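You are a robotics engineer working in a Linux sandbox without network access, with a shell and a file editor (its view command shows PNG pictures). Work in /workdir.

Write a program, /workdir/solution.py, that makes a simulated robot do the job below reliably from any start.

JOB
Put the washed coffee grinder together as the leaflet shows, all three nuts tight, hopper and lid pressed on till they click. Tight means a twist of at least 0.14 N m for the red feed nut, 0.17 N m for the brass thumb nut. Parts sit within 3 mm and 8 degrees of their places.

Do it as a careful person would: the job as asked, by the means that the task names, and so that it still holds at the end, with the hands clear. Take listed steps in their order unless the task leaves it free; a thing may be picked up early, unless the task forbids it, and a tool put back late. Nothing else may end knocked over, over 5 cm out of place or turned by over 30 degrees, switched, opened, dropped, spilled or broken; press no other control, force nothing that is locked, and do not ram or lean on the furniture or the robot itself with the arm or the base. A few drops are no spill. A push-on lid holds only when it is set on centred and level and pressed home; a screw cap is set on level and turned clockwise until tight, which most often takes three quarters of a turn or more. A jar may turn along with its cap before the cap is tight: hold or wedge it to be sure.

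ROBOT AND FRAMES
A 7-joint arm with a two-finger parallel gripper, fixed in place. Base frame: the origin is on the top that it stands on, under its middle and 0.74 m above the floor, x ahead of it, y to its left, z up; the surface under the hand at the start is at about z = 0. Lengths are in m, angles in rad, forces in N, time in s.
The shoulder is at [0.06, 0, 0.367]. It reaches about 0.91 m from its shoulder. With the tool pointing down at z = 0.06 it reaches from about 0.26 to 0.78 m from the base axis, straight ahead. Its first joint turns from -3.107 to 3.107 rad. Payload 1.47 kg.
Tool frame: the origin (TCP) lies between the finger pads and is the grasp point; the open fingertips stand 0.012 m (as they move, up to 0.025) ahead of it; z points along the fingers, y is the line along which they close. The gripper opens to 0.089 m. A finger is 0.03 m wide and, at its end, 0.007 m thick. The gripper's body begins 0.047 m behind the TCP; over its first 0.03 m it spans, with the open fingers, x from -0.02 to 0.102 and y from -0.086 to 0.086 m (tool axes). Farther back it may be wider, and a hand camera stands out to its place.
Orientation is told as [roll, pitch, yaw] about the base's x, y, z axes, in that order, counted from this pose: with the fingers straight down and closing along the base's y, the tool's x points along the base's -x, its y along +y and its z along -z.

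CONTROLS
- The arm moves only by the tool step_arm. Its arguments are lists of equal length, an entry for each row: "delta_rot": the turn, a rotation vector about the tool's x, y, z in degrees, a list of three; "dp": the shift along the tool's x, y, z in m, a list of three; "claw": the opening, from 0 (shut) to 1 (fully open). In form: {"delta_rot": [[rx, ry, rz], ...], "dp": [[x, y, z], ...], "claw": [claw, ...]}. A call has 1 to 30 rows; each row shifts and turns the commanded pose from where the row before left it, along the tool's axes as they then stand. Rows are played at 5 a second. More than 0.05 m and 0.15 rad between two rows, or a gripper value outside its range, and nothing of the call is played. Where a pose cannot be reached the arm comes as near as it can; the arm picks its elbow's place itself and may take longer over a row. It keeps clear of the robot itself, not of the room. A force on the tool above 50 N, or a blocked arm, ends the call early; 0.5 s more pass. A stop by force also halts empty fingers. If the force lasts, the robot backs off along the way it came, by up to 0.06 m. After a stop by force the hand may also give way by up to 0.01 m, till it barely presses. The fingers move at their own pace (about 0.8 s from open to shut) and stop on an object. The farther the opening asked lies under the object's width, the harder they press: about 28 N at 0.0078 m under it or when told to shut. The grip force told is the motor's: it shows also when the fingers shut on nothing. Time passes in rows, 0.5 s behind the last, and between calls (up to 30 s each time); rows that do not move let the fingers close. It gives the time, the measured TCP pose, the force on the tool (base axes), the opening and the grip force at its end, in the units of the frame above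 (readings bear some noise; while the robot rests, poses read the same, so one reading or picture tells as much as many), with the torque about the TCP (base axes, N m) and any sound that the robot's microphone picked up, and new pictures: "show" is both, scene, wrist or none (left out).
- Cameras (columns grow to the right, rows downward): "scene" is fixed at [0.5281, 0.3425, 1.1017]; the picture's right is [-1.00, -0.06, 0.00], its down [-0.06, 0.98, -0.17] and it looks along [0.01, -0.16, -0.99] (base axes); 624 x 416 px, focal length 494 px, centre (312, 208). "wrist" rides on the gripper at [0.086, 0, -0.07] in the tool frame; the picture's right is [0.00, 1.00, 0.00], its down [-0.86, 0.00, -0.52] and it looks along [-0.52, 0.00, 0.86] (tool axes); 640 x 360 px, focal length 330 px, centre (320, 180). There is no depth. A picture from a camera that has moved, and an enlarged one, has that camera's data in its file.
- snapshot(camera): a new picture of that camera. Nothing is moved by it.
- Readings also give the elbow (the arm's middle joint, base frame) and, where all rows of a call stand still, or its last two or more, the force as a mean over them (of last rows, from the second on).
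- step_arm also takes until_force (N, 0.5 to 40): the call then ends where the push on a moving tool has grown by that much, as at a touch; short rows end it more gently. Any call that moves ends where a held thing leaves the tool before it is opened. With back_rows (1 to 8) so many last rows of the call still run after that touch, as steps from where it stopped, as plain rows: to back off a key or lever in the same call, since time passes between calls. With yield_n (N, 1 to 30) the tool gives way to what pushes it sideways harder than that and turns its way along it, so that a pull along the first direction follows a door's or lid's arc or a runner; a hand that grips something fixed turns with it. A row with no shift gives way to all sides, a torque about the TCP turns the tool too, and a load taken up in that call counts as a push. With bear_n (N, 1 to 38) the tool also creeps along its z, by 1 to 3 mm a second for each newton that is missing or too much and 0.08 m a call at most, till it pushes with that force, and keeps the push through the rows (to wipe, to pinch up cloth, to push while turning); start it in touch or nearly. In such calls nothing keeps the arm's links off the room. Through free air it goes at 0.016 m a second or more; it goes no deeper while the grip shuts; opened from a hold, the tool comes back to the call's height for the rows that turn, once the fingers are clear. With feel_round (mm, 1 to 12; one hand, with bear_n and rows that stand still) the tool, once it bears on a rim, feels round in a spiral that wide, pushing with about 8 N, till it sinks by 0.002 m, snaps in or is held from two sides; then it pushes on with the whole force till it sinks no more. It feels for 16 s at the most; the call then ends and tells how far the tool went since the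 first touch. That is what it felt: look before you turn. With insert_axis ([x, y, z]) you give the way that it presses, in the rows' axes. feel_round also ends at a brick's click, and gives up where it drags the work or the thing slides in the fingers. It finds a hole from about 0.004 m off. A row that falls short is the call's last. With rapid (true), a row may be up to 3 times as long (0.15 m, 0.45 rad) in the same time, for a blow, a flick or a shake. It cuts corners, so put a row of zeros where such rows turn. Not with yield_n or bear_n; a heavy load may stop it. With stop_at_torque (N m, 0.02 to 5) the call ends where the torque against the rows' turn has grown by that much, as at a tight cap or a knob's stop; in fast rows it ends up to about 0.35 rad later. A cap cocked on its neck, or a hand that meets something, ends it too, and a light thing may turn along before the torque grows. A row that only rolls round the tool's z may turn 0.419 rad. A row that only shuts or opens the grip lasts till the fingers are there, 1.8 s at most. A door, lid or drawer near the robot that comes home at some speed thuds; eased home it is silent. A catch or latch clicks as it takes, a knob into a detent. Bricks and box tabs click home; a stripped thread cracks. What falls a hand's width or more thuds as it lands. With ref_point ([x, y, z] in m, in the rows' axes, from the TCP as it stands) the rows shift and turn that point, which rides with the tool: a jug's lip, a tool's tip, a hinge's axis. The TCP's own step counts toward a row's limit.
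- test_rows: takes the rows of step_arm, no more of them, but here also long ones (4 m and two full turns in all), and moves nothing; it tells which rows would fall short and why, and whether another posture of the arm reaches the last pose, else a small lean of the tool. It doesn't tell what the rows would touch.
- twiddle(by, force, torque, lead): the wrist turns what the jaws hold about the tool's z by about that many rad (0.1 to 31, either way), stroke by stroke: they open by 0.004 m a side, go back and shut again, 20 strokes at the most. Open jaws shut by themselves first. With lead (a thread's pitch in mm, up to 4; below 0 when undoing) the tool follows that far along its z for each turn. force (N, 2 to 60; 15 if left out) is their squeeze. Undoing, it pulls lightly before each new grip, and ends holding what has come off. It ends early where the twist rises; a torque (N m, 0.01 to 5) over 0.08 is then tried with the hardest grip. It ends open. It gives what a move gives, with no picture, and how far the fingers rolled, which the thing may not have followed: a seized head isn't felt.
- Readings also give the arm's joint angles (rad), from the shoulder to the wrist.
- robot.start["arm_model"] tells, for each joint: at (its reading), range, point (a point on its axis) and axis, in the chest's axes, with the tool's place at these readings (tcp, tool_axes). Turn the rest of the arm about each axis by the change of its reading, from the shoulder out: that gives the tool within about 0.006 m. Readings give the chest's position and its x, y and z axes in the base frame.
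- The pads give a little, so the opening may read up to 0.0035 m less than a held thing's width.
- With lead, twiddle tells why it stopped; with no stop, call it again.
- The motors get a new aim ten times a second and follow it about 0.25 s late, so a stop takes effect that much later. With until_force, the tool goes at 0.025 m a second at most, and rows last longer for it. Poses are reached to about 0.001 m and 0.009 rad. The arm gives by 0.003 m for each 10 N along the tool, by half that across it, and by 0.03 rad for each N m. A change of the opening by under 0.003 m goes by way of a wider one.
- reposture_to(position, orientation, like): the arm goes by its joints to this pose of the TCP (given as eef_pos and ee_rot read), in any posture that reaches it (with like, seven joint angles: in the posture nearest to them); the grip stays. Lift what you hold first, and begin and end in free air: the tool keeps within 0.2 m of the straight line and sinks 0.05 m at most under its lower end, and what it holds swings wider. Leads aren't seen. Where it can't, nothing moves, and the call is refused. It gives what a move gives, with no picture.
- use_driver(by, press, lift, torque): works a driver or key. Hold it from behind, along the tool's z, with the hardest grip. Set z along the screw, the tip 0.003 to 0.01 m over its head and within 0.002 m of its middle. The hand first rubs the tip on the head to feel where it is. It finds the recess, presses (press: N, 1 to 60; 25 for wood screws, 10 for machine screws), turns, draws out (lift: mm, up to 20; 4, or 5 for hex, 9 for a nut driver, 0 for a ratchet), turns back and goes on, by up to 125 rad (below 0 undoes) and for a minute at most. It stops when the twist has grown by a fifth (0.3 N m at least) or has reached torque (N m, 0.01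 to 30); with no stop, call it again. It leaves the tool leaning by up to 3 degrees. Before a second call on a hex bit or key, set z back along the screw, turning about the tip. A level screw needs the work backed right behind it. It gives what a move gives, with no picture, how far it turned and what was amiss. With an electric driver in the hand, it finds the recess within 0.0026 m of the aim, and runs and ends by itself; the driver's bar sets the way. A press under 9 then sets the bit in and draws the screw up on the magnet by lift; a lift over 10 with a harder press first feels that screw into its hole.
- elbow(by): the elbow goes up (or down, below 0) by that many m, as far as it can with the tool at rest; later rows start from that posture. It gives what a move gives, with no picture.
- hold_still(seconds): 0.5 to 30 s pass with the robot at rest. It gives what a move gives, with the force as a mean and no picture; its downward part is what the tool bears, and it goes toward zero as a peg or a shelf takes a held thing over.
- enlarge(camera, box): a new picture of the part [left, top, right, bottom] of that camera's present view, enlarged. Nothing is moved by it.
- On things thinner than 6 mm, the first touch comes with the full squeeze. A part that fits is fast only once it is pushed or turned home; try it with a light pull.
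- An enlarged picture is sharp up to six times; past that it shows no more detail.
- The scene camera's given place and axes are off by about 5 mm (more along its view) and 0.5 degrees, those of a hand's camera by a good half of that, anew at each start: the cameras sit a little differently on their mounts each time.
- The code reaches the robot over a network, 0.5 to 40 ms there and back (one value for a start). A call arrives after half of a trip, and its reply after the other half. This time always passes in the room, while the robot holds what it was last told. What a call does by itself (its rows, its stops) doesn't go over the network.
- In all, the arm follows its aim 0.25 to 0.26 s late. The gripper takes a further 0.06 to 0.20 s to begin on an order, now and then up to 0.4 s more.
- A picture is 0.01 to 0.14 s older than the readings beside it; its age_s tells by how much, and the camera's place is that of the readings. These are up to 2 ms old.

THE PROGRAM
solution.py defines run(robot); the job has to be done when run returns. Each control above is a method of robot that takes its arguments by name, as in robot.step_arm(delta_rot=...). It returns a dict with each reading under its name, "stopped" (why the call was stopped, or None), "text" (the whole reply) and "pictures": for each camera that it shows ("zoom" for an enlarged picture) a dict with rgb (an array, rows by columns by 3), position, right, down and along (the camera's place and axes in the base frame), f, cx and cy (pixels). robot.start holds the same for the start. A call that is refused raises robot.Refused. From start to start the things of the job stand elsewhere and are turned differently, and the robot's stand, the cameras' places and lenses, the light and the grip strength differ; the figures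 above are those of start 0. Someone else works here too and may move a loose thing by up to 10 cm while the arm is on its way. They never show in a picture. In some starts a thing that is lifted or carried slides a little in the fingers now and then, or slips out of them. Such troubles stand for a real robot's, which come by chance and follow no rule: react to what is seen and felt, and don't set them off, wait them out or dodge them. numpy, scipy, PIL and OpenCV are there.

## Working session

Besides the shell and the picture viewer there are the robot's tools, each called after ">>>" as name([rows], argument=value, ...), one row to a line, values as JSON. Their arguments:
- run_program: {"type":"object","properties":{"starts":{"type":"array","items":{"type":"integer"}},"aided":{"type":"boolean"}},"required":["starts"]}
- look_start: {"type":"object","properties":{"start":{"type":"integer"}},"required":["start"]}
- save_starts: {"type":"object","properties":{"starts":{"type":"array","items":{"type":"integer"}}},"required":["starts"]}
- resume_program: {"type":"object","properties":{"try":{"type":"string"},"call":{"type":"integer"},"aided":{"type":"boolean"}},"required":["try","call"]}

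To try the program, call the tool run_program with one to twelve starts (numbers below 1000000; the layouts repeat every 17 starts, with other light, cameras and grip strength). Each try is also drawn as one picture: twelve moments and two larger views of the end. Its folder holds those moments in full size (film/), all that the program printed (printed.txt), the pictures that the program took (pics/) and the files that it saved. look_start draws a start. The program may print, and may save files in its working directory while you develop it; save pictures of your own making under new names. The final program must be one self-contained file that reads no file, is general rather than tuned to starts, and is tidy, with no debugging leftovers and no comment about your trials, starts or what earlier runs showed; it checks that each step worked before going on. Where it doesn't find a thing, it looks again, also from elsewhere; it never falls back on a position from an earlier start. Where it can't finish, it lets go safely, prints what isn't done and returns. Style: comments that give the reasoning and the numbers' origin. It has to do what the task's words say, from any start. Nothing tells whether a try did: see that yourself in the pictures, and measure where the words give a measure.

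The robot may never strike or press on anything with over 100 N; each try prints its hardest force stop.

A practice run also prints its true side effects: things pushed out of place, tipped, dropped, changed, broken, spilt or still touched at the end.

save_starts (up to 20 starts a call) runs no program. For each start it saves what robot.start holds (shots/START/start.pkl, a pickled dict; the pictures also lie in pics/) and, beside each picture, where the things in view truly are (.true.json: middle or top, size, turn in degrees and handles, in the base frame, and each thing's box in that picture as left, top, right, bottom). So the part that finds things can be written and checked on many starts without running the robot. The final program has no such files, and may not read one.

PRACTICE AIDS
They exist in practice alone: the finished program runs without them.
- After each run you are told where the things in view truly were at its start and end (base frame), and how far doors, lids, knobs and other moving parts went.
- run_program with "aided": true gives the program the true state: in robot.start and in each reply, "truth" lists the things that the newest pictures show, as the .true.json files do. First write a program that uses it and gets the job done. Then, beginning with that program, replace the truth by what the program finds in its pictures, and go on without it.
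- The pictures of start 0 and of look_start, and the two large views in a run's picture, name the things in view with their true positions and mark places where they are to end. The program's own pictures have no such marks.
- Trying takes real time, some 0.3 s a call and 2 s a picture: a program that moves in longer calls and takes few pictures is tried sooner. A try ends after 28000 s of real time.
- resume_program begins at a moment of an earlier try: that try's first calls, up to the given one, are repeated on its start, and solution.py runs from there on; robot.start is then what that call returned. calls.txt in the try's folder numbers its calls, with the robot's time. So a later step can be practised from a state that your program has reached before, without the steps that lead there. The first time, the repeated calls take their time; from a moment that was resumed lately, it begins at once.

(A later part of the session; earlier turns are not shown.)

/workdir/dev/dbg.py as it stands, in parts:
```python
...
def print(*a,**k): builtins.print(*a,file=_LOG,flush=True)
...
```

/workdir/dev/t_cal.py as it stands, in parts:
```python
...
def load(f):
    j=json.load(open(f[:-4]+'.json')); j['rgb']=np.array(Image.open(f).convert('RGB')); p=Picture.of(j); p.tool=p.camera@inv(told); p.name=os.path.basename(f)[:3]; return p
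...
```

>>> run_program(starts=[224,225,226,227,228,229,230,231,232])

```text
start 224: the program ran to its end; ended at 1911 s after 2218 calls; force stops 0; side effects: grinder feed on the floor; picture: runs/042_start224/film.png
truly, at the start (base frame, m): grinder base middle [0.421, 0.311, 0.068], turned 60.0 degrees; grounds sweeper middle [0.642, 0.339, 0.01], turned -3.0 degrees; cone burr middle [0.522, 0.168, 0.009], turned -171.0 degrees; spacer sleeve middle [0.549, 0.275, 0.01], turned 117.0 degrees; spacer sleeve middle [0.136, 0.278, 0.01], turned -174.0 degrees; burr carrier middle [0.696, 0.173, 0.017], turned 122.0 degrees; ring burr middle [0.863, 0.14, 0.011], turned 169.0 degrees; throat plate middle [0.432, 0.121, 0.011], turned 65.0 degrees; orange scale ring middle [0.238, 0.26, 0.007], turned -3.0 degrees; grounds chute middle [0.279, 0.154, 0.016], turned 149.0 degrees; red feed nut middle [0.775, 0.334, 0.01], turned -50.0 degrees; brass thumb nut middle [0.207, 0.336, 0.008], turned -68.0 degrees; brass thumb nut middle [0.287, 0.07, 0.008], turned 159.0 degrees; bean hopper middle [-0.008, 0.329, 0.034], turned -165.0 degrees; grinder lid middle [0.096, 0.353, 0.013], turned -167.0 degrees
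truly, at the end (base frame, m): grinder base middle [0.421, 0.311, 0.068], turned 60.0 degrees; grounds sweeper middle [0.42, 0.312, 0.08], turned -30.0 degrees; cone burr middle [0.42, 0.312, 0.099], turned -120.0 degrees; spacer sleeve middle [0.549, 0.275, 0.01], turned 117.0 degrees; spacer sleeve middle [0.136, 0.278, 0.01], turned -174.0 degrees; burr carrier middle [0.696, 0.173, 0.017], turned 122.0 degrees; ring burr middle [0.863, 0.14, 0.011], turned 169.0 degrees; throat plate middle [0.432, 0.121, 0.011], turned 65.0 degrees; orange scale ring middle [0.238, 0.26, 0.007], turned -3.0 degrees; grounds chute middle [0.478, 0.278, 0.054], turned 60.0 degrees; brass thumb nut middle [0.207, 0.336, 0.008], turned -68.0 degrees; brass thumb nut middle [0.287, 0.07, 0.008], turned 159.0 degrees; bean hopper middle [-0.008, 0.329, 0.034], turned -165.0 degrees; grinder lid middle [0.096, 0.353, 0.013], turned -167.0 degrees; leaflet middle [0.671, -0.122, 0.133], turned 170.0 degrees
fitted: grounds chute
fitted: grounds sweeper
fitted: cone burr
red feed nut: it has slipped out of the fingers
red feed nut: the red feed nut is nowhere to be seen
red feed nut: the red feed nut is nowhere to be seen
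red feed nut: the red feed nut is nowhere to be seen
red feed nut: the red feed nut is nowhere to be seen
red feed nut: the red feed nut is nowhere to be seen
red feed nut: the red feed nut is nowhere to be seen
red feed nut: the red feed nut is nowhere to be seen
red feed nut: the red feed nut is nowhere to be seen
red feed nut: the red feed nut is nowhere to be seen
stopped: the red feed nut would not go on
not done: red feed nut, spacer sleeve, spacer sleeve, burr carrier, ring burr, throat plate, brass thumb nut, brass thumb nut, orange scale ring, bean hopper, grinder lid

start 225: the program ran to its end; ended at 2084 s after 2085 calls; force stops 0; side effects: none; picture: runs/042_start225/film.png
truly, at the start (base frame, m): grinder base middle [0.339, -0.092, 0.068], turned 104.0 degrees; grounds sweeper middle [0.396, -0.247, 0.01], turned 108.0 degrees; cone burr middle [0.577, -0.086, 0.009], turned 33.0 degrees; burr carrier middle [0.57, -0.228, 0.017], turned 129.0 degrees; ring burr middle [0.469, -0.329, 0.011], turned 149.0 degrees; throat plate middle [0.638, -0.385, 0.011], turned 24.0 degrees; orange scale ring middle [0.532, 0.025, 0.007], turned 41.0 degrees; grounds chute middle [0.249, 0.198, 0.016], turned -27.0 degrees; red feed nut middle [0.662, -0.224, 0.01], turned 175.0 degrees; brass thumb nut middle [0.157, 0.286, 0.008], turned -55.0 degrees; brass thumb nut middle [0.332, 0.197, 0.008], turned -137.0 degrees; bean hopper middle [0.417, 0.152, 0.034], turned -173.0 degrees; grinder lid middle [0.292, 0.134, 0.013], turned 80.0 degrees
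truly, at the end (base frame, m): grinder base middle [0.339, -0.092, 0.068], turned 104.0 degrees; grounds sweeper middle [0.338, -0.093, 0.08], turned 104.0 degrees; cone burr middle [0.338, -0.093, 0.099], turned 14.0 degrees; spacer sleeve middle [0.365, 0.077, 0.01], turned 135.0 degrees; spacer sleeve middle [0.112, -0.073, 0.01], turned -95.0 degrees; burr carrier middle [0.57, -0.228, 0.017], turned 129.0 degrees; ring burr middle [0.469, -0.329, 0.011], turned 149.0 degrees; throat plate middle [0.638, -0.385, 0.011], turned 24.0 degrees; orange scale ring middle [0.532, 0.025, 0.007], turned 41.0 degrees; grounds chute middle [0.402, -0.077, 0.054], turned 104.0 degrees; red feed nut middle [0.337, -0.093, 0.117], turned 155.0 degrees; brass thumb nut middle [0.157, 0.286, 0.008], turned -55.0 degrees; brass thumb nut middle [0.332, 0.197, 0.008], turned -137.0 degrees; bean hopper middle [0.417, 0.152, 0.034], turned -173.0 degrees; grinder lid middle [0.292, 0.134, 0.013], turned 80.0 degrees; leaflet middle [0.383, -0.501, 0.133], turned 132.0 degrees
fitted: grounds chute
fitted: grounds sweeper
fitted: cone burr
fitted: red feed nut
spacer sleeve: the fingers did not close on it
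spacer sleeve: the spacer sleeve is nowhere to be seen
spacer sleeve: the spacer sleeve is nowhere to be seen
spacer sleeve: the spacer sleeve is nowhere to be seen
spacer sleeve: the spacer sleeve is nowhere to be seen
spacer sleeve: the hand cannot get at it
spacer sleeve: the hand cannot get at it
spacer sleeve: the spacer sleeve is nowhere to be seen
spacer sleeve: the hand cannot get at it
spacer sleeve: the hand cannot get at it
stopped: the spacer sleeve would not go on
not done: spacer sleeve, spacer sleeve, burr carrier, ring burr, throat plate, brass thumb nut, brass thumb nut, orange scale ring, bean hopper, grinder lid

start 226: the program ran to its end; ended at 1196 s after 657 calls; force stops 0; side effects: none; picture: runs/042_start226/film.png
truly, at the start (base frame, m): grinder base middle [0.403, -0.266, 0.068], turned 137.0 degrees; grounds sweeper middle [0.716, -0.311, 0.01], turned 154.0 degrees; cone burr middle [0.487, -0.201, 0.009], turned 85.0 degrees; spacer sleeve middle [0.459, 0.056, 0.01], turned -123.0 degrees; spacer sleeve middle [0.511, -0.248, 0.01], turned 105.0 degrees; burr carrier middle [0.62, -0.2, 0.017], turned 157.0 degrees; ring burr middle [0.673, -0.461, 0.011], turned 169.0 degrees; throat plate middle [0.58, -0.374, 0.011], turned -59.0 degrees; orange scale ring middle [0.357, -0.012, 0.007], turned -11.0 degrees; grounds chute middle [0.276, -0.169, 0.016], turned -138.0 degrees; red feed nut middle [0.804, -0.324, 0.01], turned -39.0 degrees; brass thumb nut middle [0.442, -0.115, 0.008], turned -54.0 degrees; brass thumb nut middle [0.187, 0.159, 0.008], turned -65.0 degrees; bean hopper middle [0.572, -0.051, 0.034], turned 44.0 degrees; grinder lid middle [0.284, 0.144, 0.013], turned 11.0 degrees
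truly, at the end (base frame, m): grinder base middle [0.403, -0.266, 0.068], turned 137.0 degrees; burr carrier middle [0.402, -0.267, 0.099], turned 137.0 degrees; throat plate middle [0.402, -0.267, 0.127], turned -43.0 degrees; orange scale ring middle [0.402, -0.268, 0.129], turned -53.0 degrees; grounds chute middle [0.447, -0.218, 0.054], turned 137.0 degrees; brass thumb nut middle [0.447, -0.308, 0.13], turned -102.0 degrees; brass thumb nut middle [0.358, -0.227, 0.13], turned -144.0 degrees; bean hopper middle [0.402, -0.267, 0.162], turned 2.0 degrees; grinder lid middle [0.402, -0.267, 0.202], turned -60.0 degrees
fitted: grounds chute
fitted: grounds sweeper
fitted: cone burr
fitted: red feed nut
fitted: spacer sleeve
fitted: spacer sleeve
fitted: burr carrier
fitted: ring burr
fitted: throat plate
fitted: brass thumb nut
fitted: brass thumb nut
fitted: orange scale ring
fitted: bean hopper
fitted: grinder lid
the grinder is assembled

start 227: the program ran to its end; ended at 1259 s after 724 calls; force stops 0; side effects: none; picture: runs/042_start227/film.png
truly, at the start (base frame, m): grinder base middle [0.147, -0.396, 0.068], turned 88.0 degrees; grounds sweeper middle [0.343, -0.48, 0.01], turned 78.0 degrees; cone burr middle [0.067, -0.519, 0.009], turned 143.0 degrees; spacer sleeve middle [0.107, -0.222, 0.01], turned 171.0 degrees; spacer sleeve middle [0.242, -0.487, 0.01], turned 36.0 degrees; burr carrier middle [0.243, -0.743, 0.017], turned 99.0 degrees; ring burr middle [0.284, -0.603, 0.011], turned 66.0 degrees; throat plate middle [0.142, -0.76, 0.011], turned -105.0 degrees; orange scale ring middle [0.025, -0.367, 0.007], turned -158.0 degrees; grounds chute middle [0.35, -0.357, 0.016], turned -107.0 degrees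; red feed nut middle [0.343, -0.746, 0.01], turned 14.0 degrees; brass thumb nut middle [0.373, -0.248, 0.008], turned -124.0 degrees; brass thumb nut middle [0.258, 0.052, 0.008], turned 159.0 degrees; bean hopper middle [0.33, -0.031, 0.034], turned 42.0 degrees; grinder lid middle [0.18, -0.228, 0.013], turned -51.0 degrees; leaflet middle [-0.136, -0.608, 0.133], turned 90.0 degrees
truly, at the end (base frame, m): grinder base middle [0.147, -0.396, 0.068], turned 88.0 degrees; burr carrier middle [0.145, -0.395, 0.099], turned 88.0 degrees; throat plate middle [0.145, -0.395, 0.127], turned -92.0 degrees; orange scale ring middle [0.145, -0.396, 0.129], turned -39.0 degrees; grounds chute middle [0.212, -0.398, 0.054], turned 88.0 degrees; brass thumb nut middle [0.143, -0.456, 0.13], turned 171.0 degrees; brass thumb nut middle [0.147, -0.336, 0.13], turned 36.0 degrees; bean hopper middle [0.145, -0.395, 0.162], turned -34.0 degrees; grinder lid middle [0.145, -0.395, 0.202], turned -68.0 degrees
fitted: grounds chute
fitted: grounds sweeper
fitted: cone burr
fitted: red feed nut
fitted: spacer sleeve
fitted: spacer sleeve
fitted: burr carrier
fitted: ring burr
fitted: throat plate
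fitted: brass thumb nut
fitted: brass thumb nut
fitted: orange scale ring
fitted: bean hopper
fitted: grinder lid
the grinder is assembled

start 228: the program ran to its end; ended at 1258 s after 725 calls; force stops 0; side effects: none; picture: runs/042_start228/film.png
truly, at the start (base frame, m): grinder base middle [0.348, -0.339, 0.068], turned 134.0 degrees; grounds sweeper middle [0.387, -0.222, 0.01], turned -1.0 degrees; cone burr middle [0.601, -0.542, 0.009], turned -149.0 degrees; spacer sleeve middle [0.24, -0.151, 0.01], turned 112.0 degrees; spacer sleeve middle [0.235, 0.06, 0.01], turned 4.0 degrees; burr carrier middle [0.589, -0.376, 0.017], turned -59.0 degrees; ring burr middle [0.582, -0.626, 0.011], turned -24.0 degrees; throat plate middle [0.466, -0.511, 0.011], turned 130.0 degrees; orange scale ring middle [0.465, -0.171, 0.007], turned 14.0 degrees; grounds chute middle [0.084, -0.22, 0.016], turned 114.0 degrees; red feed nut middle [0.454, -0.262, 0.01], turned -89.0 degrees; brass thumb nut middle [0.394, -0.131, 0.008], turned 79.0 degrees; brass thumb nut middle [0.324, -0.102, 0.008], turned -142.0 degrees; bean hopper middle [0.258, -0.461, 0.034], turned -153.0 degrees; grinder lid middle [0.192, -0.277, 0.013], turned 157.0 degrees; leaflet middle [0.369, -0.747, 0.133], turned 140.0 degrees
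truly, at the end (base frame, m): grinder base middle [0.348, -0.339, 0.068], turned 134.0 degrees; burr carrier middle [0.347, -0.34, 0.099], turned -46.0 degrees; throat plate middle [0.346, -0.34, 0.127], turned 134.0 degrees; orange scale ring middle [0.347, -0.341, 0.129], turned -2.0 degrees; grounds chute middle [0.395, -0.294, 0.054], turned 134.0 degrees; brass thumb nut middle [0.388, -0.383, 0.13], turned 43.0 degrees; brass thumb nut middle [0.305, -0.297, 0.13], turned 168.0 degrees; bean hopper middle [0.346, -0.34, 0.162], turned -138.0 degrees; grinder lid middle [0.346, -0.34, 0.202], turned 170.0 degrees
grounds chute: the fingers did not close on it
fitted: grounds chute
fitted: grounds sweeper
fitted: cone burr
fitted: red feed nut
fitted: spacer sleeve
fitted: spacer sleeve
fitted: burr carrier
fitted: ring burr
fitted: throat plate
brass thumb nut: the fingers no longer hold it
fitted: brass thumb nut
fitted: brass thumb nut
fitted: orange scale ring
fitted: bean hopper
fitted: grinder lid
the grinder is assembled

start 229: the program ran to its end; ended at 1325 s after 696 calls; force stops 0; side effects: none; picture: runs/042_start229/film.png
truly, at the start (base frame, m): grinder base middle [0.399, -0.184, 0.068], turned 103.0 degrees; grounds sweeper middle [0.744, -0.197, 0.01], turned -47.0 degrees; cone burr middle [0.519, -0.4, 0.009], turned 155.0 degrees; spacer sleeve middle [0.304, 0.184, 0.01], turned -50.0 degrees; spacer sleeve middle [0.245, -0.053, 0.01], turned -43.0 degrees; burr carrier middle [0.625, -0.132, 0.017], turned -150.0 degrees; ring burr middle [0.812, -0.271, 0.011], turned 178.0 degrees; throat plate middle [0.574, -0.321, 0.011], turned -42.0 degrees; orange scale ring middle [0.352, 0.082, 0.007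], turned 29.0 degrees; grounds chute middle [0.335, -0.006, 0.016], turned -105.0 degrees; red feed nut middle [0.673, -0.224, 0.01], turned -165.0 degrees; brass thumb nut middle [0.17, 0.281, 0.008], turned -37.0 degrees; brass thumb nut middle [0.548, -0.048, 0.008], turned 177.0 degrees; bean hopper middle [0.262, 0.148, 0.034], turned 38.0 degrees; grinder lid middle [0.463, 0.004, 0.013], turned 178.0 degrees; leaflet middle [0.417, -0.515, 0.133], turned 138.0 degrees
truly, at the end (base frame, m): grinder base middle [0.4, -0.184, 0.068], turned 103.0 degrees; spacer sleeve middle [0.385, -0.126, 0.08], turned -111.0 degrees; burr carrier middle [0.398, -0.185, 0.099], turned 104.0 degrees; throat plate middle [0.398, -0.185, 0.127], turned -77.0 degrees; orange scale ring middle [0.398, -0.185, 0.129], turned -18.0 degrees; grounds chute middle [0.463, -0.169, 0.054], turned 103.0 degrees; brass thumb nut middle [0.384, -0.126, 0.13], turned 107.0 degrees; brass thumb nut middle [0.412, -0.243, 0.13], turned 81.0 degrees; bean hopper middle [0.398, -0.185, 0.162], turned -25.0 degrees; grinder lid middle [0.398, -0.185, 0.202], turned 144.0 degrees
fitted: grounds chute
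fitted: grounds sweeper
fitted: cone burr
fitted: red feed nut
fitted: spacer sleeve
fitted: spacer sleeve
fitted: burr carrier
fitted: ring burr
fitted: throat plate
fitted: brass thumb nut
brass thumb nut: it has slipped out of the fingers
fitted: brass thumb nut
fitted: orange scale ring
fitted: bean hopper
fitted: grinder lid
the grinder is assembled

start 230: the program ran to its end; ended at 1328 s after 764 calls; force stops 0; side effects: none; picture: runs/042_start230/film.png
truly, at the start (base frame, m): grinder base middle [0.361, -0.127, 0.068], turned -71.0 degrees; grounds sweeper middle [0.743, -0.179, 0.01], turned -76.0 degrees; cone burr middle [0.601, -0.38, 0.009], turned 44.0 degrees; spacer sleeve middle [0.574, -0.024, 0.01], turned 91.0 degrees; spacer sleeve middle [0.311, 0.237, 0.01], turned 179.0 degrees; burr carrier middle [0.56, -0.111, 0.017], turned -55.0 degrees; ring burr middle [0.76, -0.33, 0.011], turned -5.0 degrees; throat plate middle [0.491, -0.258, 0.011], turned -122.0 degrees; orange scale ring middle [0.233, 0.11, 0.007], turned 116.0 degrees; grounds chute middle [0.279, 0.197, 0.016], turned -133.0 degrees; red feed nut middle [0.711, -0.094, 0.01], turned 13.0 degrees; brass thumb nut middle [0.302, 0.31, 0.008], turned 63.0 degrees; brass thumb nut middle [0.408, 0.187, 0.008], turned -72.0 degrees; bean hopper middle [0.452, 0.003, 0.034], turned -127.0 degrees; grinder lid middle [0.372, 0.089, 0.013], turned 110.0 degrees; leaflet middle [0.406, -0.516, 0.133], turned 134.0 degrees
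truly, at the end (base frame, m): grinder base middle [0.361, -0.127, 0.068], turned -71.0 degrees; spacer sleeve middle [0.343, -0.07, 0.08], turned 79.0 degrees; burr carrier middle [0.362, -0.126, 0.099], turned -71.0 degrees; throat plate middle [0.362, -0.126, 0.127], turned -71.0 degrees; orange scale ring middle [0.362, -0.126, 0.129], turned 60.0 degrees; grounds chute middle [0.299, -0.148, 0.054], turned -71.0 degrees; brass thumb nut middle [0.382, -0.183, 0.13], turned -74.0 degrees; brass thumb nut middle [0.343, -0.07, 0.13], turned 176.0 degrees; bean hopper middle [0.362, -0.126, 0.162], turned -157.0 degrees; grinder lid middle [0.362, -0.126, 0.202], turned 73.0 degrees; leaflet middle [0.406, -0.516, 0.133], turned 134.0 degrees
fitted: grounds chute
fitted: grounds sweeper
fitted: cone burr
fitted: red feed nut
fitted: spacer sleeve
fitted: spacer sleeve
fitted: burr carrier
fitted: ring burr
fitted: throat plate
fitted: brass thumb nut
fitted: brass thumb nut
fitted: orange scale ring
fitted: bean hopper
fitted: grinder lid
the grinder is assembled

start 231: the program ran to its end; ended at 1681 s after 1003 calls; force stops 0; side effects: none; picture: runs/042_start231/film.png
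truly, at the start (base frame, m): grinder base middle [0.333, -0.26, 0.068], turned -115.0 degrees; grounds sweeper middle [0.677, -0.317, 0.01], turned -155.0 degrees; cone burr middle [0.641, -0.238, 0.009], turned -10.0 degrees; spacer sleeve middle [0.207, -0.202, 0.01], turned -14.0 degrees; spacer sleeve middle [0.57, -0.164, 0.01], turned 137.0 degrees; burr carrier middle [0.552, -0.333, 0.017], turned 126.0 degrees; ring burr middle [0.723, -0.504, 0.011], turned -65.0 degrees; throat plate middle [0.475, -0.399, 0.011], turned 123.0 degrees; orange scale ring middle [0.439, -0.101, 0.007], turned -154.0 degrees; grounds chute middle [0.264, 0.052, 0.016], turned 49.0 degrees; red feed nut middle [0.563, -0.567, 0.01], turned -93.0 degrees; brass thumb nut middle [0.206, -0.127, 0.008], turned -104.0 degrees; brass thumb nut middle [0.272, -0.121, 0.008], turned 131.0 degrees; bean hopper middle [0.306, -0.009, 0.034], turned 28.0 degrees; grinder lid middle [0.231, 0.13, 0.013], turned -59.0 degrees; leaflet middle [0.352, -0.614, 0.133], turned 138.0 degrees
truly, at the end (base frame, m): grinder base middle [0.333, -0.26, 0.068], turned -115.0 degrees; spacer sleeve middle [0.36, -0.207, 0.08], turned -9.0 degrees; spacer sleeve middle [0.31, -0.316, 0.08], turned 98.0 degrees; burr carrier middle [0.334, -0.261, 0.099], turned 65.0 degrees; ring burr middle [0.335, -0.262, 0.105], turned -117.0 degrees; throat plate middle [0.335, -0.261, 0.127], turned 65.0 degrees; orange scale ring middle [0.335, -0.261, 0.129], turned 166.0 degrees; grounds chute middle [0.274, -0.233, 0.054], turned -115.0 degrees; brass thumb nut middle [0.36, -0.206, 0.13], turned 119.0 degrees; brass thumb nut middle [0.309, -0.315, 0.13], turned 59.0 degrees; bean hopper middle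 [0.335, -0.261, 0.162], turned -12.0 degrees; grinder lid middle [0.335, -0.261, 0.202], turned -142.0 degrees
fitted: grounds chute
fitted: grounds sweeper
fitted: cone burr
red feed nut: it has slipped out of the fingers
fitted: red feed nut
fitted: spacer sleeve
fitted: spacer sleeve
fitted: burr carrier
ring burr: it has slipped out of the fingers
fitted: ring burr
fitted: throat plate
brass thumb nut: it has slipped out of the fingers
fitted: brass thumb nut
fitted: brass thumb nut
fitted: orange scale ring
fitted: bean hopper
fitted: grinder lid
the grinder is assembled

start 232: the program ran to its end; ended at 1250 s after 690 calls; force stops 0; side effects: none; picture: runs/042_start232/film.png
truly, at the start (base frame, m): grinder base middle [0.431, -0.307, 0.068], turned 151.0 degrees; grounds sweeper middle [0.813, -0.355, 0.01], turned 101.0 degrees; cone burr middle [0.487, -0.178, 0.009], turned -141.0 degrees; spacer sleeve middle [0.431, 0.035, 0.01], turned 21.0 degrees; spacer sleeve middle [0.36, -0.165, 0.01], turned -71.0 degrees; burr carrier middle [0.697, -0.463, 0.017], turned 102.0 degrees; ring burr middle [0.725, -0.271, 0.011], turned -67.0 degrees; throat plate middle [0.597, -0.209, 0.011], turned 56.0 degrees; orange scale ring middle [0.263, -0.193, 0.007], turned 5.0 degrees; grounds chute middle [0.182, -0.084, 0.016], turned 84.0 degrees; red feed nut middle [0.524, -0.437, 0.01], turned -160.0 degrees; brass thumb nut middle [0.439, -0.053, 0.008], turned 111.0 degrees; brass thumb nut middle [0.311, 0.15, 0.008], turned -24.0 degrees; bean hopper middle [0.363, -0.029, 0.034], turned 29.0 degrees; grinder lid middle [0.326, 0.056, 0.013], turned 28.0 degrees
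truly, at the end (base frame, m): grinder base middle [0.431, -0.307, 0.068], turned 151.0 degrees; burr carrier middle [0.43, -0.309, 0.099], turned 151.0 degrees; throat plate middle [0.43, -0.309, 0.127], turned -29.0 degrees; orange scale ring middle [0.431, -0.309, 0.129], turned 6.0 degrees; grounds chute middle [0.462, -0.25, 0.054], turned 151.0 degrees; brass thumb nut middle [0.483, -0.338, 0.13], turned 63.0 degrees; brass thumb nut middle [0.378, -0.279, 0.13], turned -102.0 degrees; bean hopper middle [0.43, -0.309, 0.162], turned -15.0 degrees; grinder lid middle [0.43, -0.308, 0.203], turned -28.0 degrees
fitted: grounds chute
grounds sweeper: the fingers did not close on it
fitted: grounds sweeper
fitted: cone burr
fitted: red feed nut
fitted: spacer sleeve
fitted: spacer sleeve
fitted: burr carrier
fitted: ring burr
fitted: throat plate
brass thumb nut: the fingers no longer hold it
fitted: brass thumb nut
fitted: brass thumb nut
fitted: orange scale ring
fitted: bean hopper
fitted: grinder lid
the grinder is assembled
```

```bash
cd /workdir; for s in 224 225; do ls runs/042_start$s; ls runs/042_start$s/pics | wc -l; ls runs/042_start$s/pics | grep png | head -70 | tr '\n' ' '; done; sed -n 1,5p runs/042_start224/calls.txt; ls shots | head -30
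```

```text
calls.txt
film
film.png
pics
printed.txt
solution.py
2420
000_scene.png 000_wrist.png 003_scene.png 004_zoom.png 005_zoom.png 006_zoom.png 007_zoom.png 008_zoom.png 009_zoom.png 010_zoom.png 015_wrist.png 019_zoom.png 024_zoom.png 030_zoom.png 035_zoom.png 040_zoom.png 045_zoom.png 049_zoom.png 055_wrist.png 057_zoom.png 069_zoom.png 076_wrist.png 079_zoom.png 091_zoom.png 096_wrist.png 098_zoom.png 1000_zoom.png 1001_zoom.png 1002_zoom.png 1003_zoom.png 1004_zoom.png 1005_zoom.png 1006_zoom.png 1011_wrist.png 1012_scene.png 1013_zoom.png 1014_zoom.png 1015_zoom.png 1016_zoom.png 1017_zoom.png 1018_zoom.png 1019_zoom.png 1028_wrist.png 1029_scene.png 1030_zoom.png 1031_zoom.png 1032_zoom.png 1033_zoom.png 1034_zoom.png 1035_zoom.png 1036_zoom.png 1046_zoom.png 1050_zoom.png 1054_zoom.png 1058_zoom.png 1062_zoom.png 1067_zoom.png 1071_zoom.png 1075_zoom.png 1079_zoom.png 1083_zoom.png 1087_zoom.png 1091_zoom.png 1095_zoom.png 1099_zoom.png 1103_zoom.png 1108_wrist.png 1109_scene.png 110_zoom.png 1110_zoom.png calls.txt
film
film.png
pics
printed.txt
solution.py
2084
000_scene.png 000_wrist.png 003_scene.png 004_zoom.png 005_zoom.png 006_zoom.png 007_zoom.png 008_zoom.png 009_zoom.png 010_zoom.png 015_wrist.png 016_scene.png 017_zoom.png 018_zoom.png 019_zoom.png 020_zoom.png 021_zoom.png 022_zoom.png 023_zoom.png 028_wrist.png 036_wrist.png 041_zoom.png 052_zoom.png 057_zoom.png 061_zoom.png 067_zoom.png 074_zoom.png 081_wrist.png 083_zoom.png 095_zoom.png 098_zoom.png 1000_zoom.png 1001_zoom.png 1005_zoom.png 1012_zoom.png 1016_zoom.png 1020_zoom.png 1024_zoom.png 1028_zoom.png 1032_zoom.png 1038_zoom.png 1046_zoom.png 1051_zoom.png 1057_zoom.png 1061_zoom.png 1069_zoom.png 1079_zoom.png 1087_zoom.png 1104_wrist.png 1105_scene.png 1106_zoom.png 1107_zoom.png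 1108_zoom.png 1109_zoom.png 110_wrist.png 1110_zoom.png 1111_zoom.png 1112_zoom.png 1120_wrist.png 1121_scene.png 1122_zoom.png 1123_zoom.png 1124_zoom.png 1125_zoom.png 1126_zoom.png 1127_zoom.png 1128_zoom.png 112_zoom.png 1133_wrist.png 1134_scene.png 1 0.9 s step_arm
2 4.3 s reposture_to
3 4.3 s snapshot
4 4.5 s enlarge
5 4.5 s enlarge
0
1
10
11
12
13
14
15
16
2
3
4
5
6
7
8
9
```

View /workdir/runs/042_start225/film.png

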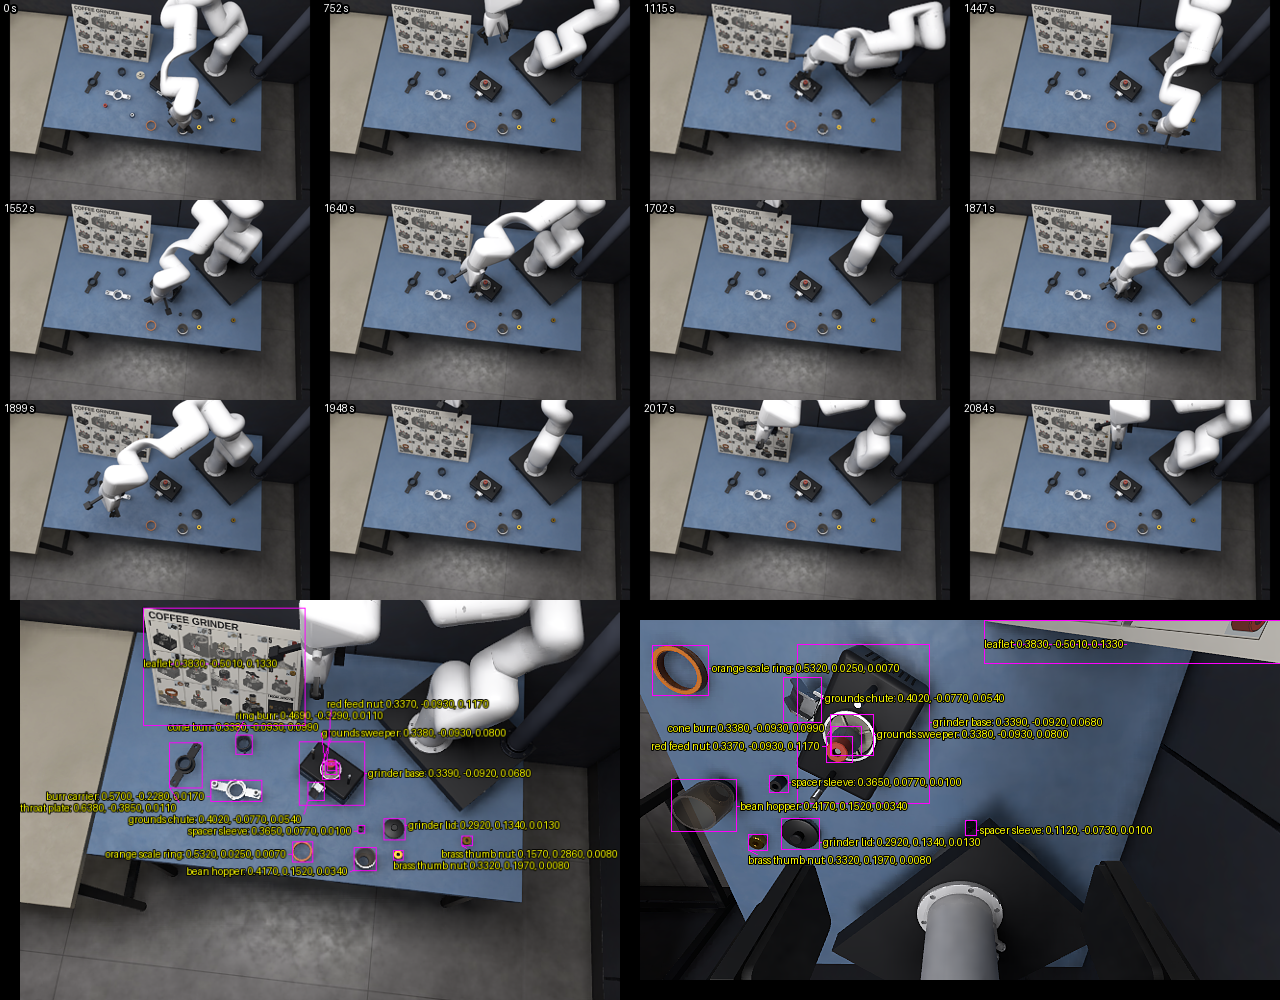

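```bash
cd /workdir; python3 - <<'EOF'
import json,glob
for f in glob.glob('shots/4/pics/*.true.json'):
    d=json.load(open(f)); 
    for t in (d if isinstance(d,list) else d.get('things',d)):
        if 'sleeve' in str(t): print(f,t)
EOF
grep -h "truly" -r runs/*_start4/printed.txt | head -2 | cut -c1-200
grep -n "twiddle" runs/042_start225/calls.txt | tail -2; awk '$1>=185 && $1<=260' runs/042_start225/calls.txt | awk '{printf "%s:%s:%s ",$1,$2,$4}'; echo; cat dev/t_plan.py | head -60; cat dev/t_dead.py; cat mont.py
```

```text
shots/4/pics/000_wrist.true.json {'name': 'spacer sleeve', 'centre': [0.365, 0.077, 0.01], 'size': [0.017, 0.017, 0.02], 'yaw': 135.0, 'tilt': 0, 'foot_top_z': [0.0, 0.02], 'box': [598, 37, 627, 57]}
shots/4/pics/000_wrist.true.json {'name': 'spacer sleeve', 'centre': [0.179, -0.041, 0.01], 'size': [0.017, 0.017, 0.02], 'yaw': -81.0, 'tilt': 0, 'foot_top_z': [0.0, 0.02]}
shots/4/pics/000_scene.true.json {'name': 'spacer sleeve', 'centre': [0.365, 0.077, 0.01], 'size': [0.017, 0.017, 0.02], 'yaw': 135.0, 'tilt': 0, 'foot_top_z': [0.0, 0.02], 'box': [383, 249, 393, 261]}
shots/4/pics/000_scene.true.json {'name': 'spacer sleeve', 'centre': [0.179, -0.041, 0.01], 'size': [0.017, 0.017, 0.02], 'yaw': -81.0, 'tilt': 0, 'foot_top_z': [0.0, 0.02], 'box': [400, 156, 410, 167]}
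254:254 417.7 s twiddle
255:255 437.4 s twiddle
185:217.3:hold_still 186:217.3:snapshot 187:218.8:hold_still 188:218.8:enlarge 189:220.1:step_arm 190:224.2:step_arm 191:225.0:step_arm 192:225.7:step_arm 193:226.4:step_arm 194:227.1:step_arm 195:228.8:step_arm 196:229.8:hold_still 197:229.8:enlarge 198:231.5:step_arm 199:234.3:step_arm 200:235.3:hold_still 201:235.3:snapshot 202:236.1:step_arm 203:237.1:hold_still 204:237.1:enlarge 205:238.2:step_arm 206:238.9:step_arm 207:239.7:step_arm 208:240.4:step_arm 209:241.1:step_arm 210:245.4:step_arm 211:246.9:step_arm 212:248.0:step_arm 213:249.0:hold_still 214:249.0:enlarge 215:249.3:test_rows 216:252.5:step_arm 217:253.5:hold_still 218:253.5:snapshot 219:254.9:hold_still 220:254.9:enlarge 221:255.7:step_arm 222:259.8:step_arm 223:260.5:step_arm 224:261.2:step_arm 225:261.9:step_arm 226:262.7:step_arm 227:263.4:step_arm 228:265.1:step_arm 229:266.1:hold_still 230:266.1:enlarge 231:267.6:step_arm 232:270.7:step_arm 233:271.7:hold_still 234:271.7:snapshot 235:272.4:step_arm 236:273.5:hold_still 237:273.5:enlarge 238:274.6:step_arm 239:275.3:step_arm 240:276.2:step_arm 241:276.9:step_arm 242:278.8:step_arm 243:280.3:step_arm 244:281.2:step_arm 245:282.2:hold_still 246:282.2:enlarge 247:283.5:step_arm 248:284.2:step_arm 249:284.9:step_arm 250:285.6:step_arm 251:286.4:step_arm 252:288.3:step_arm 253:348.5:twiddle 254:417.7:twiddle 255:437.4:twiddle 256:438.5:step_arm 257:439.2:step_arm 258:440.2:hold_still 259:440.2:enlarge 260:441.3:test_rows 
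import sys; exec(open('/workdir/dev/common.py').read())
for f in ('f_room','h_eyes','i_job','j_build'): exec(open(f'/workdir/src/{f}.py').read())
class R: pass
def world(s):
    r=R(); r.start=pickle.load(open(f'/workdir/shots/{s}/start.pkl','rb')); j=Handling(r)
    tr=truth(s)
    for t in json.load(open(f'/workdir/shots/{s}/pics/000_wrist.true.json'))['things']:
        if not any(n==t['name'] and np.hypot(x-t['centre'][0],y-t['centre'][1])<.03 for n,x,y,_ in tr): tr.append((t['name'],t['centre'][0],t['centre'][1],t['yaw']))
    for n,x,y,yaw in tr:
        T=flat(x,y,np.radians(yaw))
        if n=='leaflet': j.leaflet=T
        elif n=='grinder base': j.base=T@flat(0,.0015)
        else: j.loose.append(Thing([k for k in STEPS if k.name==n][0],T))
    P=mosaic(s)[0] if s in STARTS else Picture.of(r.start['pictures']['scene'])
    V=TopView(P); j.note_table(V); j.V=V
    if j.leaflet is None: j.leaflet=V.find_leaflet()[1] if s!=12 else flat(.319,-.532,2.304)
    return j
if __name__=='__main__':
  for s in map(int,sys.argv[1:]):
    j=world(s); out=[]; t0=time.time(); n=len(j.loose)
    for kind in STEPS:
        for seat in kind.seats:
            ts=[t for t in j.loose if t.kind is kind]
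            if ts:
                t=ts[0]; rr=stance(t.pose@pose(axes=HAND_DOWN))[1]
                r=next(j.grasps(t,seat),None)
                if r is None: out.append('FAIL '+kind.name+'(r%.2f)'%rr)
                elif r[2]>=0 or stance(r[0])[5]**2>1e-4: out.append('%s%s(r%.2f lean %.1f tw %.1f)'%('RELAY '*(r[2]>=0),kind.name.split()[-1],rr,stance(r[0])[5],stance(r[0])[3]))
                j.loose.remove(t)
            j.fitted.append(Thing(kind,seat))
    print(s,[(round(np.degrees(yaw_of(b.frame)),1),round(b.distance(np.zeros((1,3)))[0],3)) for b in j.walls()],'%.0fs'%(time.time()-t0),', '.join(out),flush=True)
"""random fallen parts near obstacles: is there a grasp, or pushes that lead to one?  t_dead.py seed n layouts"""
import sys; _argv=sys.argv[1:]; __name__='lib'
exec(open('/workdir/dev/t_plan.py').read())
rng=np.random.default_rng(int(_argv[0]))
for s in map(int,_argv[2:]):
    w=world(s); all_=list(w.loose); j=w
    for n in range(int(_argv[1])):
        i=rng.integers(len(STEPS)); kind=STEPS[i]
        j.fitted=[Thing(k,seat) for k in STEPS[:i] for seat in k.seats]; j.loose=[t for t in all_ if STEPS.index(t.kind)>i]
        rest=kind.rests[rng.integers(len(kind.rests))]; G=j.ground(); blocks=j.blocks(); where=rng.choice(['base','base','base','leaflet'])
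        for _ in range(20000):
            c={'base':j.base[:2,3]+rng.uniform(-.16,.16,2),'leaflet':j.leaflet[:2,3]+rng.uniform(-.3,.3,2),'stand':rng.uniform(-.3,.3,2)}[where]
            T=flat(*c,rng.uniform(0,WHOLE))@rest; t=Thing(kind,T)
            if np.linalg.norm(G[:,:2]-c,axis=1).min()>.05: continue
            P=t.points()[::5]; d=min(b.distance(P).min() for b in blocks)
            if 0<d<.012 and stance(T@pose(axes=HAND_DOWN))[1]<.8: break
        else: continue
        j.loose.append(t); out=''; t0=time.time(); p0=T[:2,3].copy()
        for k in range(4):
            if next(j.grasps(t,kind.seats[0]),None): out+='grasp'; break
            if any(next(j.grasps(t,kind.seats[0],o),None) for o in sorted(j.loose,key=lambda o:apart(o.pose,t.pose))[1:3] if apart(o.pose,t.pose)<.12): out+='neighbour'; break
            t1=time.time(); p=next(j.pushes(t),None)
            if p is None: out+='DEAD(%d shifts)'%len(list(j.shifts(t))); break
            out+='push%.0f(%.0fs) '%(norm(p[1])*1e3,time.time()-t1); t.pose=shifted(t.pose,p[1])
            if kind.shape in(PLATE,CARRIER) and 1<tilt_of(t.pose)<2.2: t.pose=flat(*t.pose[:2,3],yaw_of(t.pose))
        print(s,where,kind.name,'tilt %.0f'%np.degrees(tilt_of(rest)),p0,'r%.2f'%norm(p0-SHOULDER[:2]),(inv(j.base)@T)[:2,3]*1e3 if where=='base' else (inv(j.leaflet)@T)[:2,3]*1e3 if where=='leaflet' else '',out,'%.0fs'%(time.time()-t0),flush=True)
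import sys
from PIL import Image, ImageDraw
def mont(files,out,cols=3,scale=1.0,label=True):
    ims=[Image.open(f).convert('RGB') for f in files]
    ims=[im.resize((int(im.width*scale),int(im.height*scale)),Image.LANCZOS) if scale!=1 else im for im in ims]
    w=max(i.width for i in ims);h=max(i.height for i in ims)
    rows=(len(ims)+cols-1)//cols
    W=Image.new('RGB',(w*cols,h*rows))
    d=ImageDraw.Draw(W)
    for i,im in enumerate(ims):
        W.paste(im,((i%cols)*w,(i//cols)*h))
        if label: d.text(((i%cols)*w+3,(i//cols)*h+3),files[i].split('/')[-1],fill=(255,255,0))
    W.save(out)
if __name__=='__main__':
    mont(sys.argv[4:],sys.argv[1],int(sys.argv[2]),float(sys.argv[3]))
```

```bash
cd /workdir; grep -h "MOVED" runs/0[23][0-9]_*/log.txt runs/040_*/log.txt | head -40; echo; grep -l "did not close\|no longer where" runs/0[2-4][0-9]_*/log.txt runs/0[2-4][0-9]_*/printed.txt | tr '\n' ' '; cat dev/t_kin.py
```

```text
   MOVED burr carrier [ 592.53 -178.35] -> [ 546.24 -196.88] #350
   MOVED spacer sleeve [ 476.12 -103.54] -> [468.99 -89.43] #16
   MOVED bean hopper [506.17 -22.69] -> [498.26  -8.88] #16
   MOVED grounds sweeper [366.6  -49.45] -> [358.96 -35.6 ] #16
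   MOVED brass thumb nut [267.53 -64.04] -> [259.83 -50.53] #16
   MOVED spacer sleeve [ 262.39 -306.12] -> [ 257.89 -290.51] #16
   MOVED brass thumb nut [341.25  98.02] -> [332.17 112.07] #16
   MOVED grounds chute [436.23   0.63] -> [428.12  14.75] #16
   MOVED orange scale ring [ 324.39 -154.34] -> [ 317.51 -140.58] #16
   MOVED grounds sweeper [355.18 -21.63] -> [360.91 -36.44] #57
   MOVED brass thumb nut [328.39 126.04] -> [334.27 110.37] #57
   MOVED bean hopper [494.48   5.09] -> [499.25  -9.24] #61
   MOVED brass thumb nut [256.05 -36.57] -> [262.97 -51.46] #116
   MOVED orange scale ring [ 313.74 -126.61] -> [ 319.99 -140.45] #116
   MOVED spacer sleeve [ 254.11 -276.54] -> [ 259.46 -291.9 ] #256
   MOVED grinder lid [206.56  18.88] -> [212.03   3.94] #389
   MOVED spacer sleeve [472.91 -13.24] -> [471.58   3.35] #13
   MOVED grinder lid [269.57  59.87] -> [265.36  76.37] #13
   MOVED brass thumb nut [341.15 -36.6 ] -> [338.38 -21.21] #13
   MOVED brass thumb nut [422.36 -85.52] -> [419.97 -69.85] #13
   MOVED grounds chute [ 256.93 -215.73] -> [ 253.45 -232.07] #52
   MOVED brass thumb nut [336.03  -6.51] -> [338.48 -21.63] #75
   MOVED spacer sleeve [469.22  18.05] -> [469.85   1.81] #157
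   MOVED grinder lid [263.01  91.07] -> [264.24  74.55] #517
   MOVED brass thumb nut [ 396.81 -102.31] -> [ 379.14 -106.53] #12
   MOVED grounds chute [319.11  50.13] -> [296.62  54.2 ] #12
   MOVED orange scale ring [381.09 -12.15] -> [363.3  -10.97] #12
   MOVED brass thumb nut [400.34 108.25] -> [420.08 107.39] #53
   MOVED grounds sweeper [521.92 -66.71] -> [537.83 -63.45] #108
   MOVED brass thumb nut [ 361.28 -106.06] -> [382.15 -99.66] #144
   MOVED burr carrier [ 598.53 -262.72] -> [ 565.16 -225.73] #235
   MOVED orange scale ring [345.45 -10.5 ] -> [365.78  -8.47] #450
   MOVED burr carrier [ 569.69 -228.43] -> [ 541.69 -153.11] #363
   MOVED brass thumb nut [ 299.3  -123.14] -> [ 271.11 -120.06] #14
   MOVED orange scale ring [ 461.04 -103.51] -> [437.35 -99.37] #14
   MOVED spacer sleeve [ 590.76 -166.8 ] -> [ 570.06 -165.02] #26
   MOVED throat plate [ 494.46 -398.57] -> [ 475.57 -402.8 ] #26
   MOVED brass thumb nut [ 248.69 -121.65] -> [ 272.63 -120.95] #244
   MOVED spacer sleeve [ 547.09 -164.61] -> [ 569.94 -163.46] #294
   MOVED throat plate [ 452.6  -402.39] -> [ 474.43 -398.33] #331

runs/020_start8/log.txt runs/023_start23/log.txt runs/023_start25/log.txt runs/026_start1/log.txt runs/026_start3/log.txt runs/027_start11/log.txt runs/028_start15/log.txt runs/030_start101/log.txt runs/030_start114/log.txt runs/031_start105/log.txt runs/031_start202/log.txt runs/034_start115/log.txt runs/035_start108/log.txt runs/035_start115/log.txt runs/036_start204/log.txt runs/036_start206/log.txt runs/036_start214/log.txt runs/037_start8/log.txt runs/038_start0/log.txt runs/038_start14/log.txt runs/038_start15/log.txt runs/038_start3/log.txt runs/038_start4/log.txt runs/038_start9/log.txt runs/040_start217/log.txt runs/040_start221/log.txt runs/042_start225/printed.txt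 runs/042_start228/printed.txt runs/042_start232/printed.txt """kinematic dry run: t_kin.py seed starts..."""
import sys; _argv=sys.argv[1:]; __name__='lib'
exec(open('/workdir/dev/t_plan.py').read()); exec(open('/workdir/src/k_fit.py').read())
VERB=os.environ.get('V')
def swivel(chain,q):
    F=chain.frames(q); el=apply(F[2],chain.points[3]); wr=apply(F[4],chain.points[5])
    w=wr-SHOULDER; w/=norm(w); u=el-SHOULDER; u-=w*(u@w); up=UP-w*w[2]
    return np.arctan2(np.cross(up,u)@w,up@u)
class Fake:
    class Refused(Exception): pass
    def __init__(s,start):
        s.start=start; s.chain=Chain(start); s.q=np.array(start['joint angles']); s.w=.089; s.trace=[]; s.n=0; s.rep=0
        s.T=pose(start['eef_pos'],Rotation.from_euler('xyz',start['ee_rot']).as_matrix()@ZERO_TURN)
    def reply(s,**k):
        return dict(eef_pos=s.T[:3,3],ee_rot=Rotation.from_matrix(s.T[:3,:3]@ZERO_TURN).as_euler('xyz'),width=s.w,force=[0,0,0],wrist_torque=[0,0,0],**{'joint angles':s.q},**k)
    def hold_still(s,seconds): return s.reply()
    def test_rows(s,**k): return {}
    def step_arm(s,delta_rot,dp,claw,**k):
        s.n+=1
        for r,d,c in zip(delta_rot,dp,claw):
            T=s.T@pose(d,rot(np.radians(r))); q=s.chain.solve(T,s.q,True); s.w=c*.089
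            if q is None: print('   SHORT',s.q[:4]) if s.q[3]>.6 else 0; return s.reply(stopped='short')
            if abs(q[2])>1 and s.rep: print("   BIG",s.q,q,stance(T),[f.function for f in __import__("inspect").stack()[2:7]])
            s.T,s.q=T,q; s.trace.append(q)
        return s.reply()
    def reposture_to(s,position,orientation,like):
        s.rep+=1; q=np.array(like)
        if s.rep>1 and abs(q[2]-s.q[2])*abs(np.sin(q[1]))<.012: q=s.q
        pass; s.trace+=list(np.linspace(s.q,q,5)[1:]) if s.rep>1 else []; s.q=q
        s.T=pose(position,Rotation.from_euler('xyz',orientation).as_matrix()@ZERO_TURN); return s.reply()
class Dry(Assembly):
    def take_in(s,*a,**k): pass
    def measure(s,t): return True
    def holds(s,h): return True
    def see_in_hand(s): pass
    def fit_in_hand(s,*a): return s.held.pose,1
    def base_stayed(s): return True
    def see_on_seat(s,kind,place):
        if RNG.random()<.15: s.close_ups(apply(s.base@place,kind.shape.weight),.04)
        return s.base@place
    def guess_mount(s,p): pass
    def fit_mount(s,p,r): return 1
    def find_base(s):
        for _ in itertools.islice(s.viewpoints(s.base[:3,3]+.15*UP,.3),1): pass
    def fit_base(s,p,g,reach=0): return g,1
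    def slide_on(s,place): s.arm.move(s.goal_for(place),step=.01); return RNG.random()>.25
    def tighten(s): s.go(hand(apply(s.base@s.fitted[-1].pose,(0,0,.06)),stance(s.base)[0]))
    def latch(s,shape): s.go(hand(apply(s.base,(0,0,.262)),stance(s.base)[0]))
    def examine(s,kind,T,*o):
        s.close_ups(apply(T,kind.shape.weight),.06); t=Thing(kind,flat(*T[:2,3],yaw_of(T))); t.measured=True; s.loose.append(t); return t
    def put_down(s,z,steady): s.arm.lower=lambda z_,**k:s.arm.move(at_height(s.arm.aim,z)); super().put_down(z,steady); del s.arm.lower
    def unfold(s):
        if s.arm.robot.rep: print('   UNFOLD',s.arm.joints,stance(s.arm.aim),[f.function for f in __import__("inspect").stack()[2:6]])
        n=len(s.arm.robot.trace); super().unfold()
    def go(s,goal,**k):
        q0=s.arm.joints; r0=s.arm.robot.rep; super().go(goal,**k)
        if VERB: print('    go',stance(goal),q0[:4],'->',s.arm.joints[:4],'psi %.2f'%swivel(s.arm.chain,s.arm.joints),'rep',s.arm.robot.rep-r0)
def dry(sn,seed):
    global RNG; RNG=np.random.default_rng(seed*100+sn)
    w=world(sn); r=Fake(w.arm.robot.start); j=Dry(r); j.eyes.hand_view=lambda *a:None; j.look_for=lambda k:1/0
    for k in ('loose','base','leaflet','table','lengthwise'): setattr(j,k,getattr(w,k))
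    if seed:
        for t in j.loose: t.pose=t.pose@flat(*RNG.normal(0,.004,2),RNG.uniform(-3,3)*(t.kind.shape not in(CARRIER,PLATE)))
    for kind in STEPS:
        if [t.kind for t in j.loose].count(kind)==1 and len(kind.seats)==2: j.fitted.append(Thing(kind,kind.seats[1])) if 0 else j.loose.append(Thing(kind,flat(*j.ground()[j.spot_costs(j.ground(),j.blocks(),.02)[1].argmin()][:2])))
    if os.environ.get('FALL'):
        for t in j.loose:
            if RNG.random()<.5 and len(t.kind.rests)>1 and t.kind.shape not in (CARRIER,PLATE,HOPPER):
                r_=t.kind.rests[1+RNG.integers(len(t.kind.rests)-1)]; t.pose=flat(*t.pose[:2,3],RNG.uniform(-3,3))@shifted(r_,-apply(r_,t.kind.shape.weight)*[1,1,0]); t.measured=True
    t0=time.time(); j.unfold(); r.trace=[]; j.measure_mount(); out=[]; worst=(1,'')
    for kind in STEPS:
        for seat in kind.seats:
            if not any(t.kind is kind for t in j.loose): j.fitted.append(Thing(kind,seat)); out.append('missing '+kind.name); continue
            if VERB: print('  ',kind.name)
            k=len(r.trace)
            try: j.fit_part(kind,seat)
            except Trouble as t: out.append('FAIL %s'%t); j.held=None; j.fitted.append(Thing(kind,seat))
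            last=j.fitted.pop()
            if r.trace[k:]: worst=min(worst,(j.arm_room(r.trace[k::2]) if kind.shape not in() else 1,kind.name))
            j.fitted.append(last)
    if os.environ.get('FALL'):
        j.eyes.scene_view=lambda:None
        try: out.append('views %d'%sum(1 for _ in j.views(j.ground()[RNG.integers(len(j.ground()))])))
        except Trouble as t: out.append('VIEWS %s'%t)
    j.leave(); Q=np.array(r.trace); out.append('q5 %.1f q6 %.1f'%(abs(Q[:,4]).max(),Q[:,5].min())); psi=np.array([swivel(r.chain,q) for q in Q[::2]])
    print(sn,seed,'q3max %.2f psimax %.2f q2min %.2f room %.0f(%s) rep %d calls %d %.0fs'%(abs(Q[:,2]).max(),abs(psi).max(),Q[:,1].min(),worst[0]*1e3,worst[1],r.rep,r.n,time.time()-t0),'; '.join(out),flush=True)
for sn in map(int,_argv[1:]): dry(sn,int(_argv[0]))
```

```bash
cd /workdir; awk '$1>=260 && $1<=300' runs/042_start225/calls.txt | awk '{printf "%s:%s:%s ",$1,$2,$4}'; echo; cd runs/042_start225/pics; F=$(ls *.png | awk -F_ '$1>=260 && $1<=284'); echo $F; python3 /workdir/mont.py /tmp/m225.png 2 0.8 $(echo $F | cut -d' ' -f1-4); cd /workdir;  awk '$1>=160 && $1<=215' runs/042_start224/calls.txt | awk '{printf "%s:%s:%s ",$1,$2,$4}'
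```

```text
260:441.3:test_rows 261:445.1:step_arm 262:446.1:hold_still 263:446.1:snapshot 264:447.4:hold_still 265:447.4:enlarge 266:448.2:step_arm 267:452.9:step_arm 268:453.6:step_arm 269:454.3:step_arm 270:455.1:step_arm 271:455.8:step_arm 272:456.5:step_arm 273:458.2:step_arm 274:459.2:hold_still 275:460.9:step_arm 276:462.6:step_arm 277:465.6:test_rows 278:468.5:step_arm 279:470.4:step_arm 280:471.4:hold_still 281:471.5:snapshot 282:472.0:snapshot 283:472.1:enlarge 284:472.1:enlarge 285:472.2:enlarge 286:472.2:enlarge 287:472.2:enlarge 288:472.2:enlarge 289:472.2:enlarge 290:474.2:test_rows 291:477.6:step_arm 292:480.6:step_arm 293:481.6:hold_still 294:481.6:snapshot 295:482.6:test_rows 296:489.4:step_arm 297:492.3:step_arm 298:493.3:hold_still 299:493.3:enlarge 300:493.5:test_rows 
260_zoom.png 264_wrist.png 267_zoom.png 277_zoom.png
160:183.3:enlarge 161:185.2:step_arm 162:187.8:step_arm 163:189.2:step_arm 164:189.2:test_rows 165:190.9:step_arm 166:193.1:step_arm 167:194.1:hold_still 168:194.1:snapshot 169:194.5:snapshot 170:194.6:enlarge 171:194.6:enlarge 172:194.6:enlarge 173:194.6:enlarge 174:194.6:enlarge 175:194.6:enlarge 176:194.7:enlarge 177:195.9:test_rows 178:199.8:step_arm 179:200.8:hold_still 180:200.8:snapshot 181:201.2:snapshot 182:201.3:enlarge 183:201.4:enlarge 184:201.4:enlarge 185:201.4:enlarge 186:201.4:enlarge 187:201.4:enlarge 188:201.5:enlarge 189:203.0:test_rows 190:207.0:step_arm 191:208.0:hold_still 192:208.0:snapshot 193:208.7:snapshot 194:208.8:enlarge 195:208.8:enlarge 196:208.9:enlarge 197:208.9:enlarge 198:208.9:enlarge 199:208.9:enlarge 200:208.9:enlarge 201:210.5:test_rows 202:212.8:step_arm 203:213.8:hold_still 204:213.8:snapshot 205:214.7:snapshot 206:214.8:enlarge 207:214.8:enlarge 208:214.9:enlarge 209:214.9:enlarge 210:214.9:enlarge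 211:214.9:enlarge 212:214.9:enlarge 213:216.4:test_rows 214:220.8:step_arm 215:221.8:hold_still 
```

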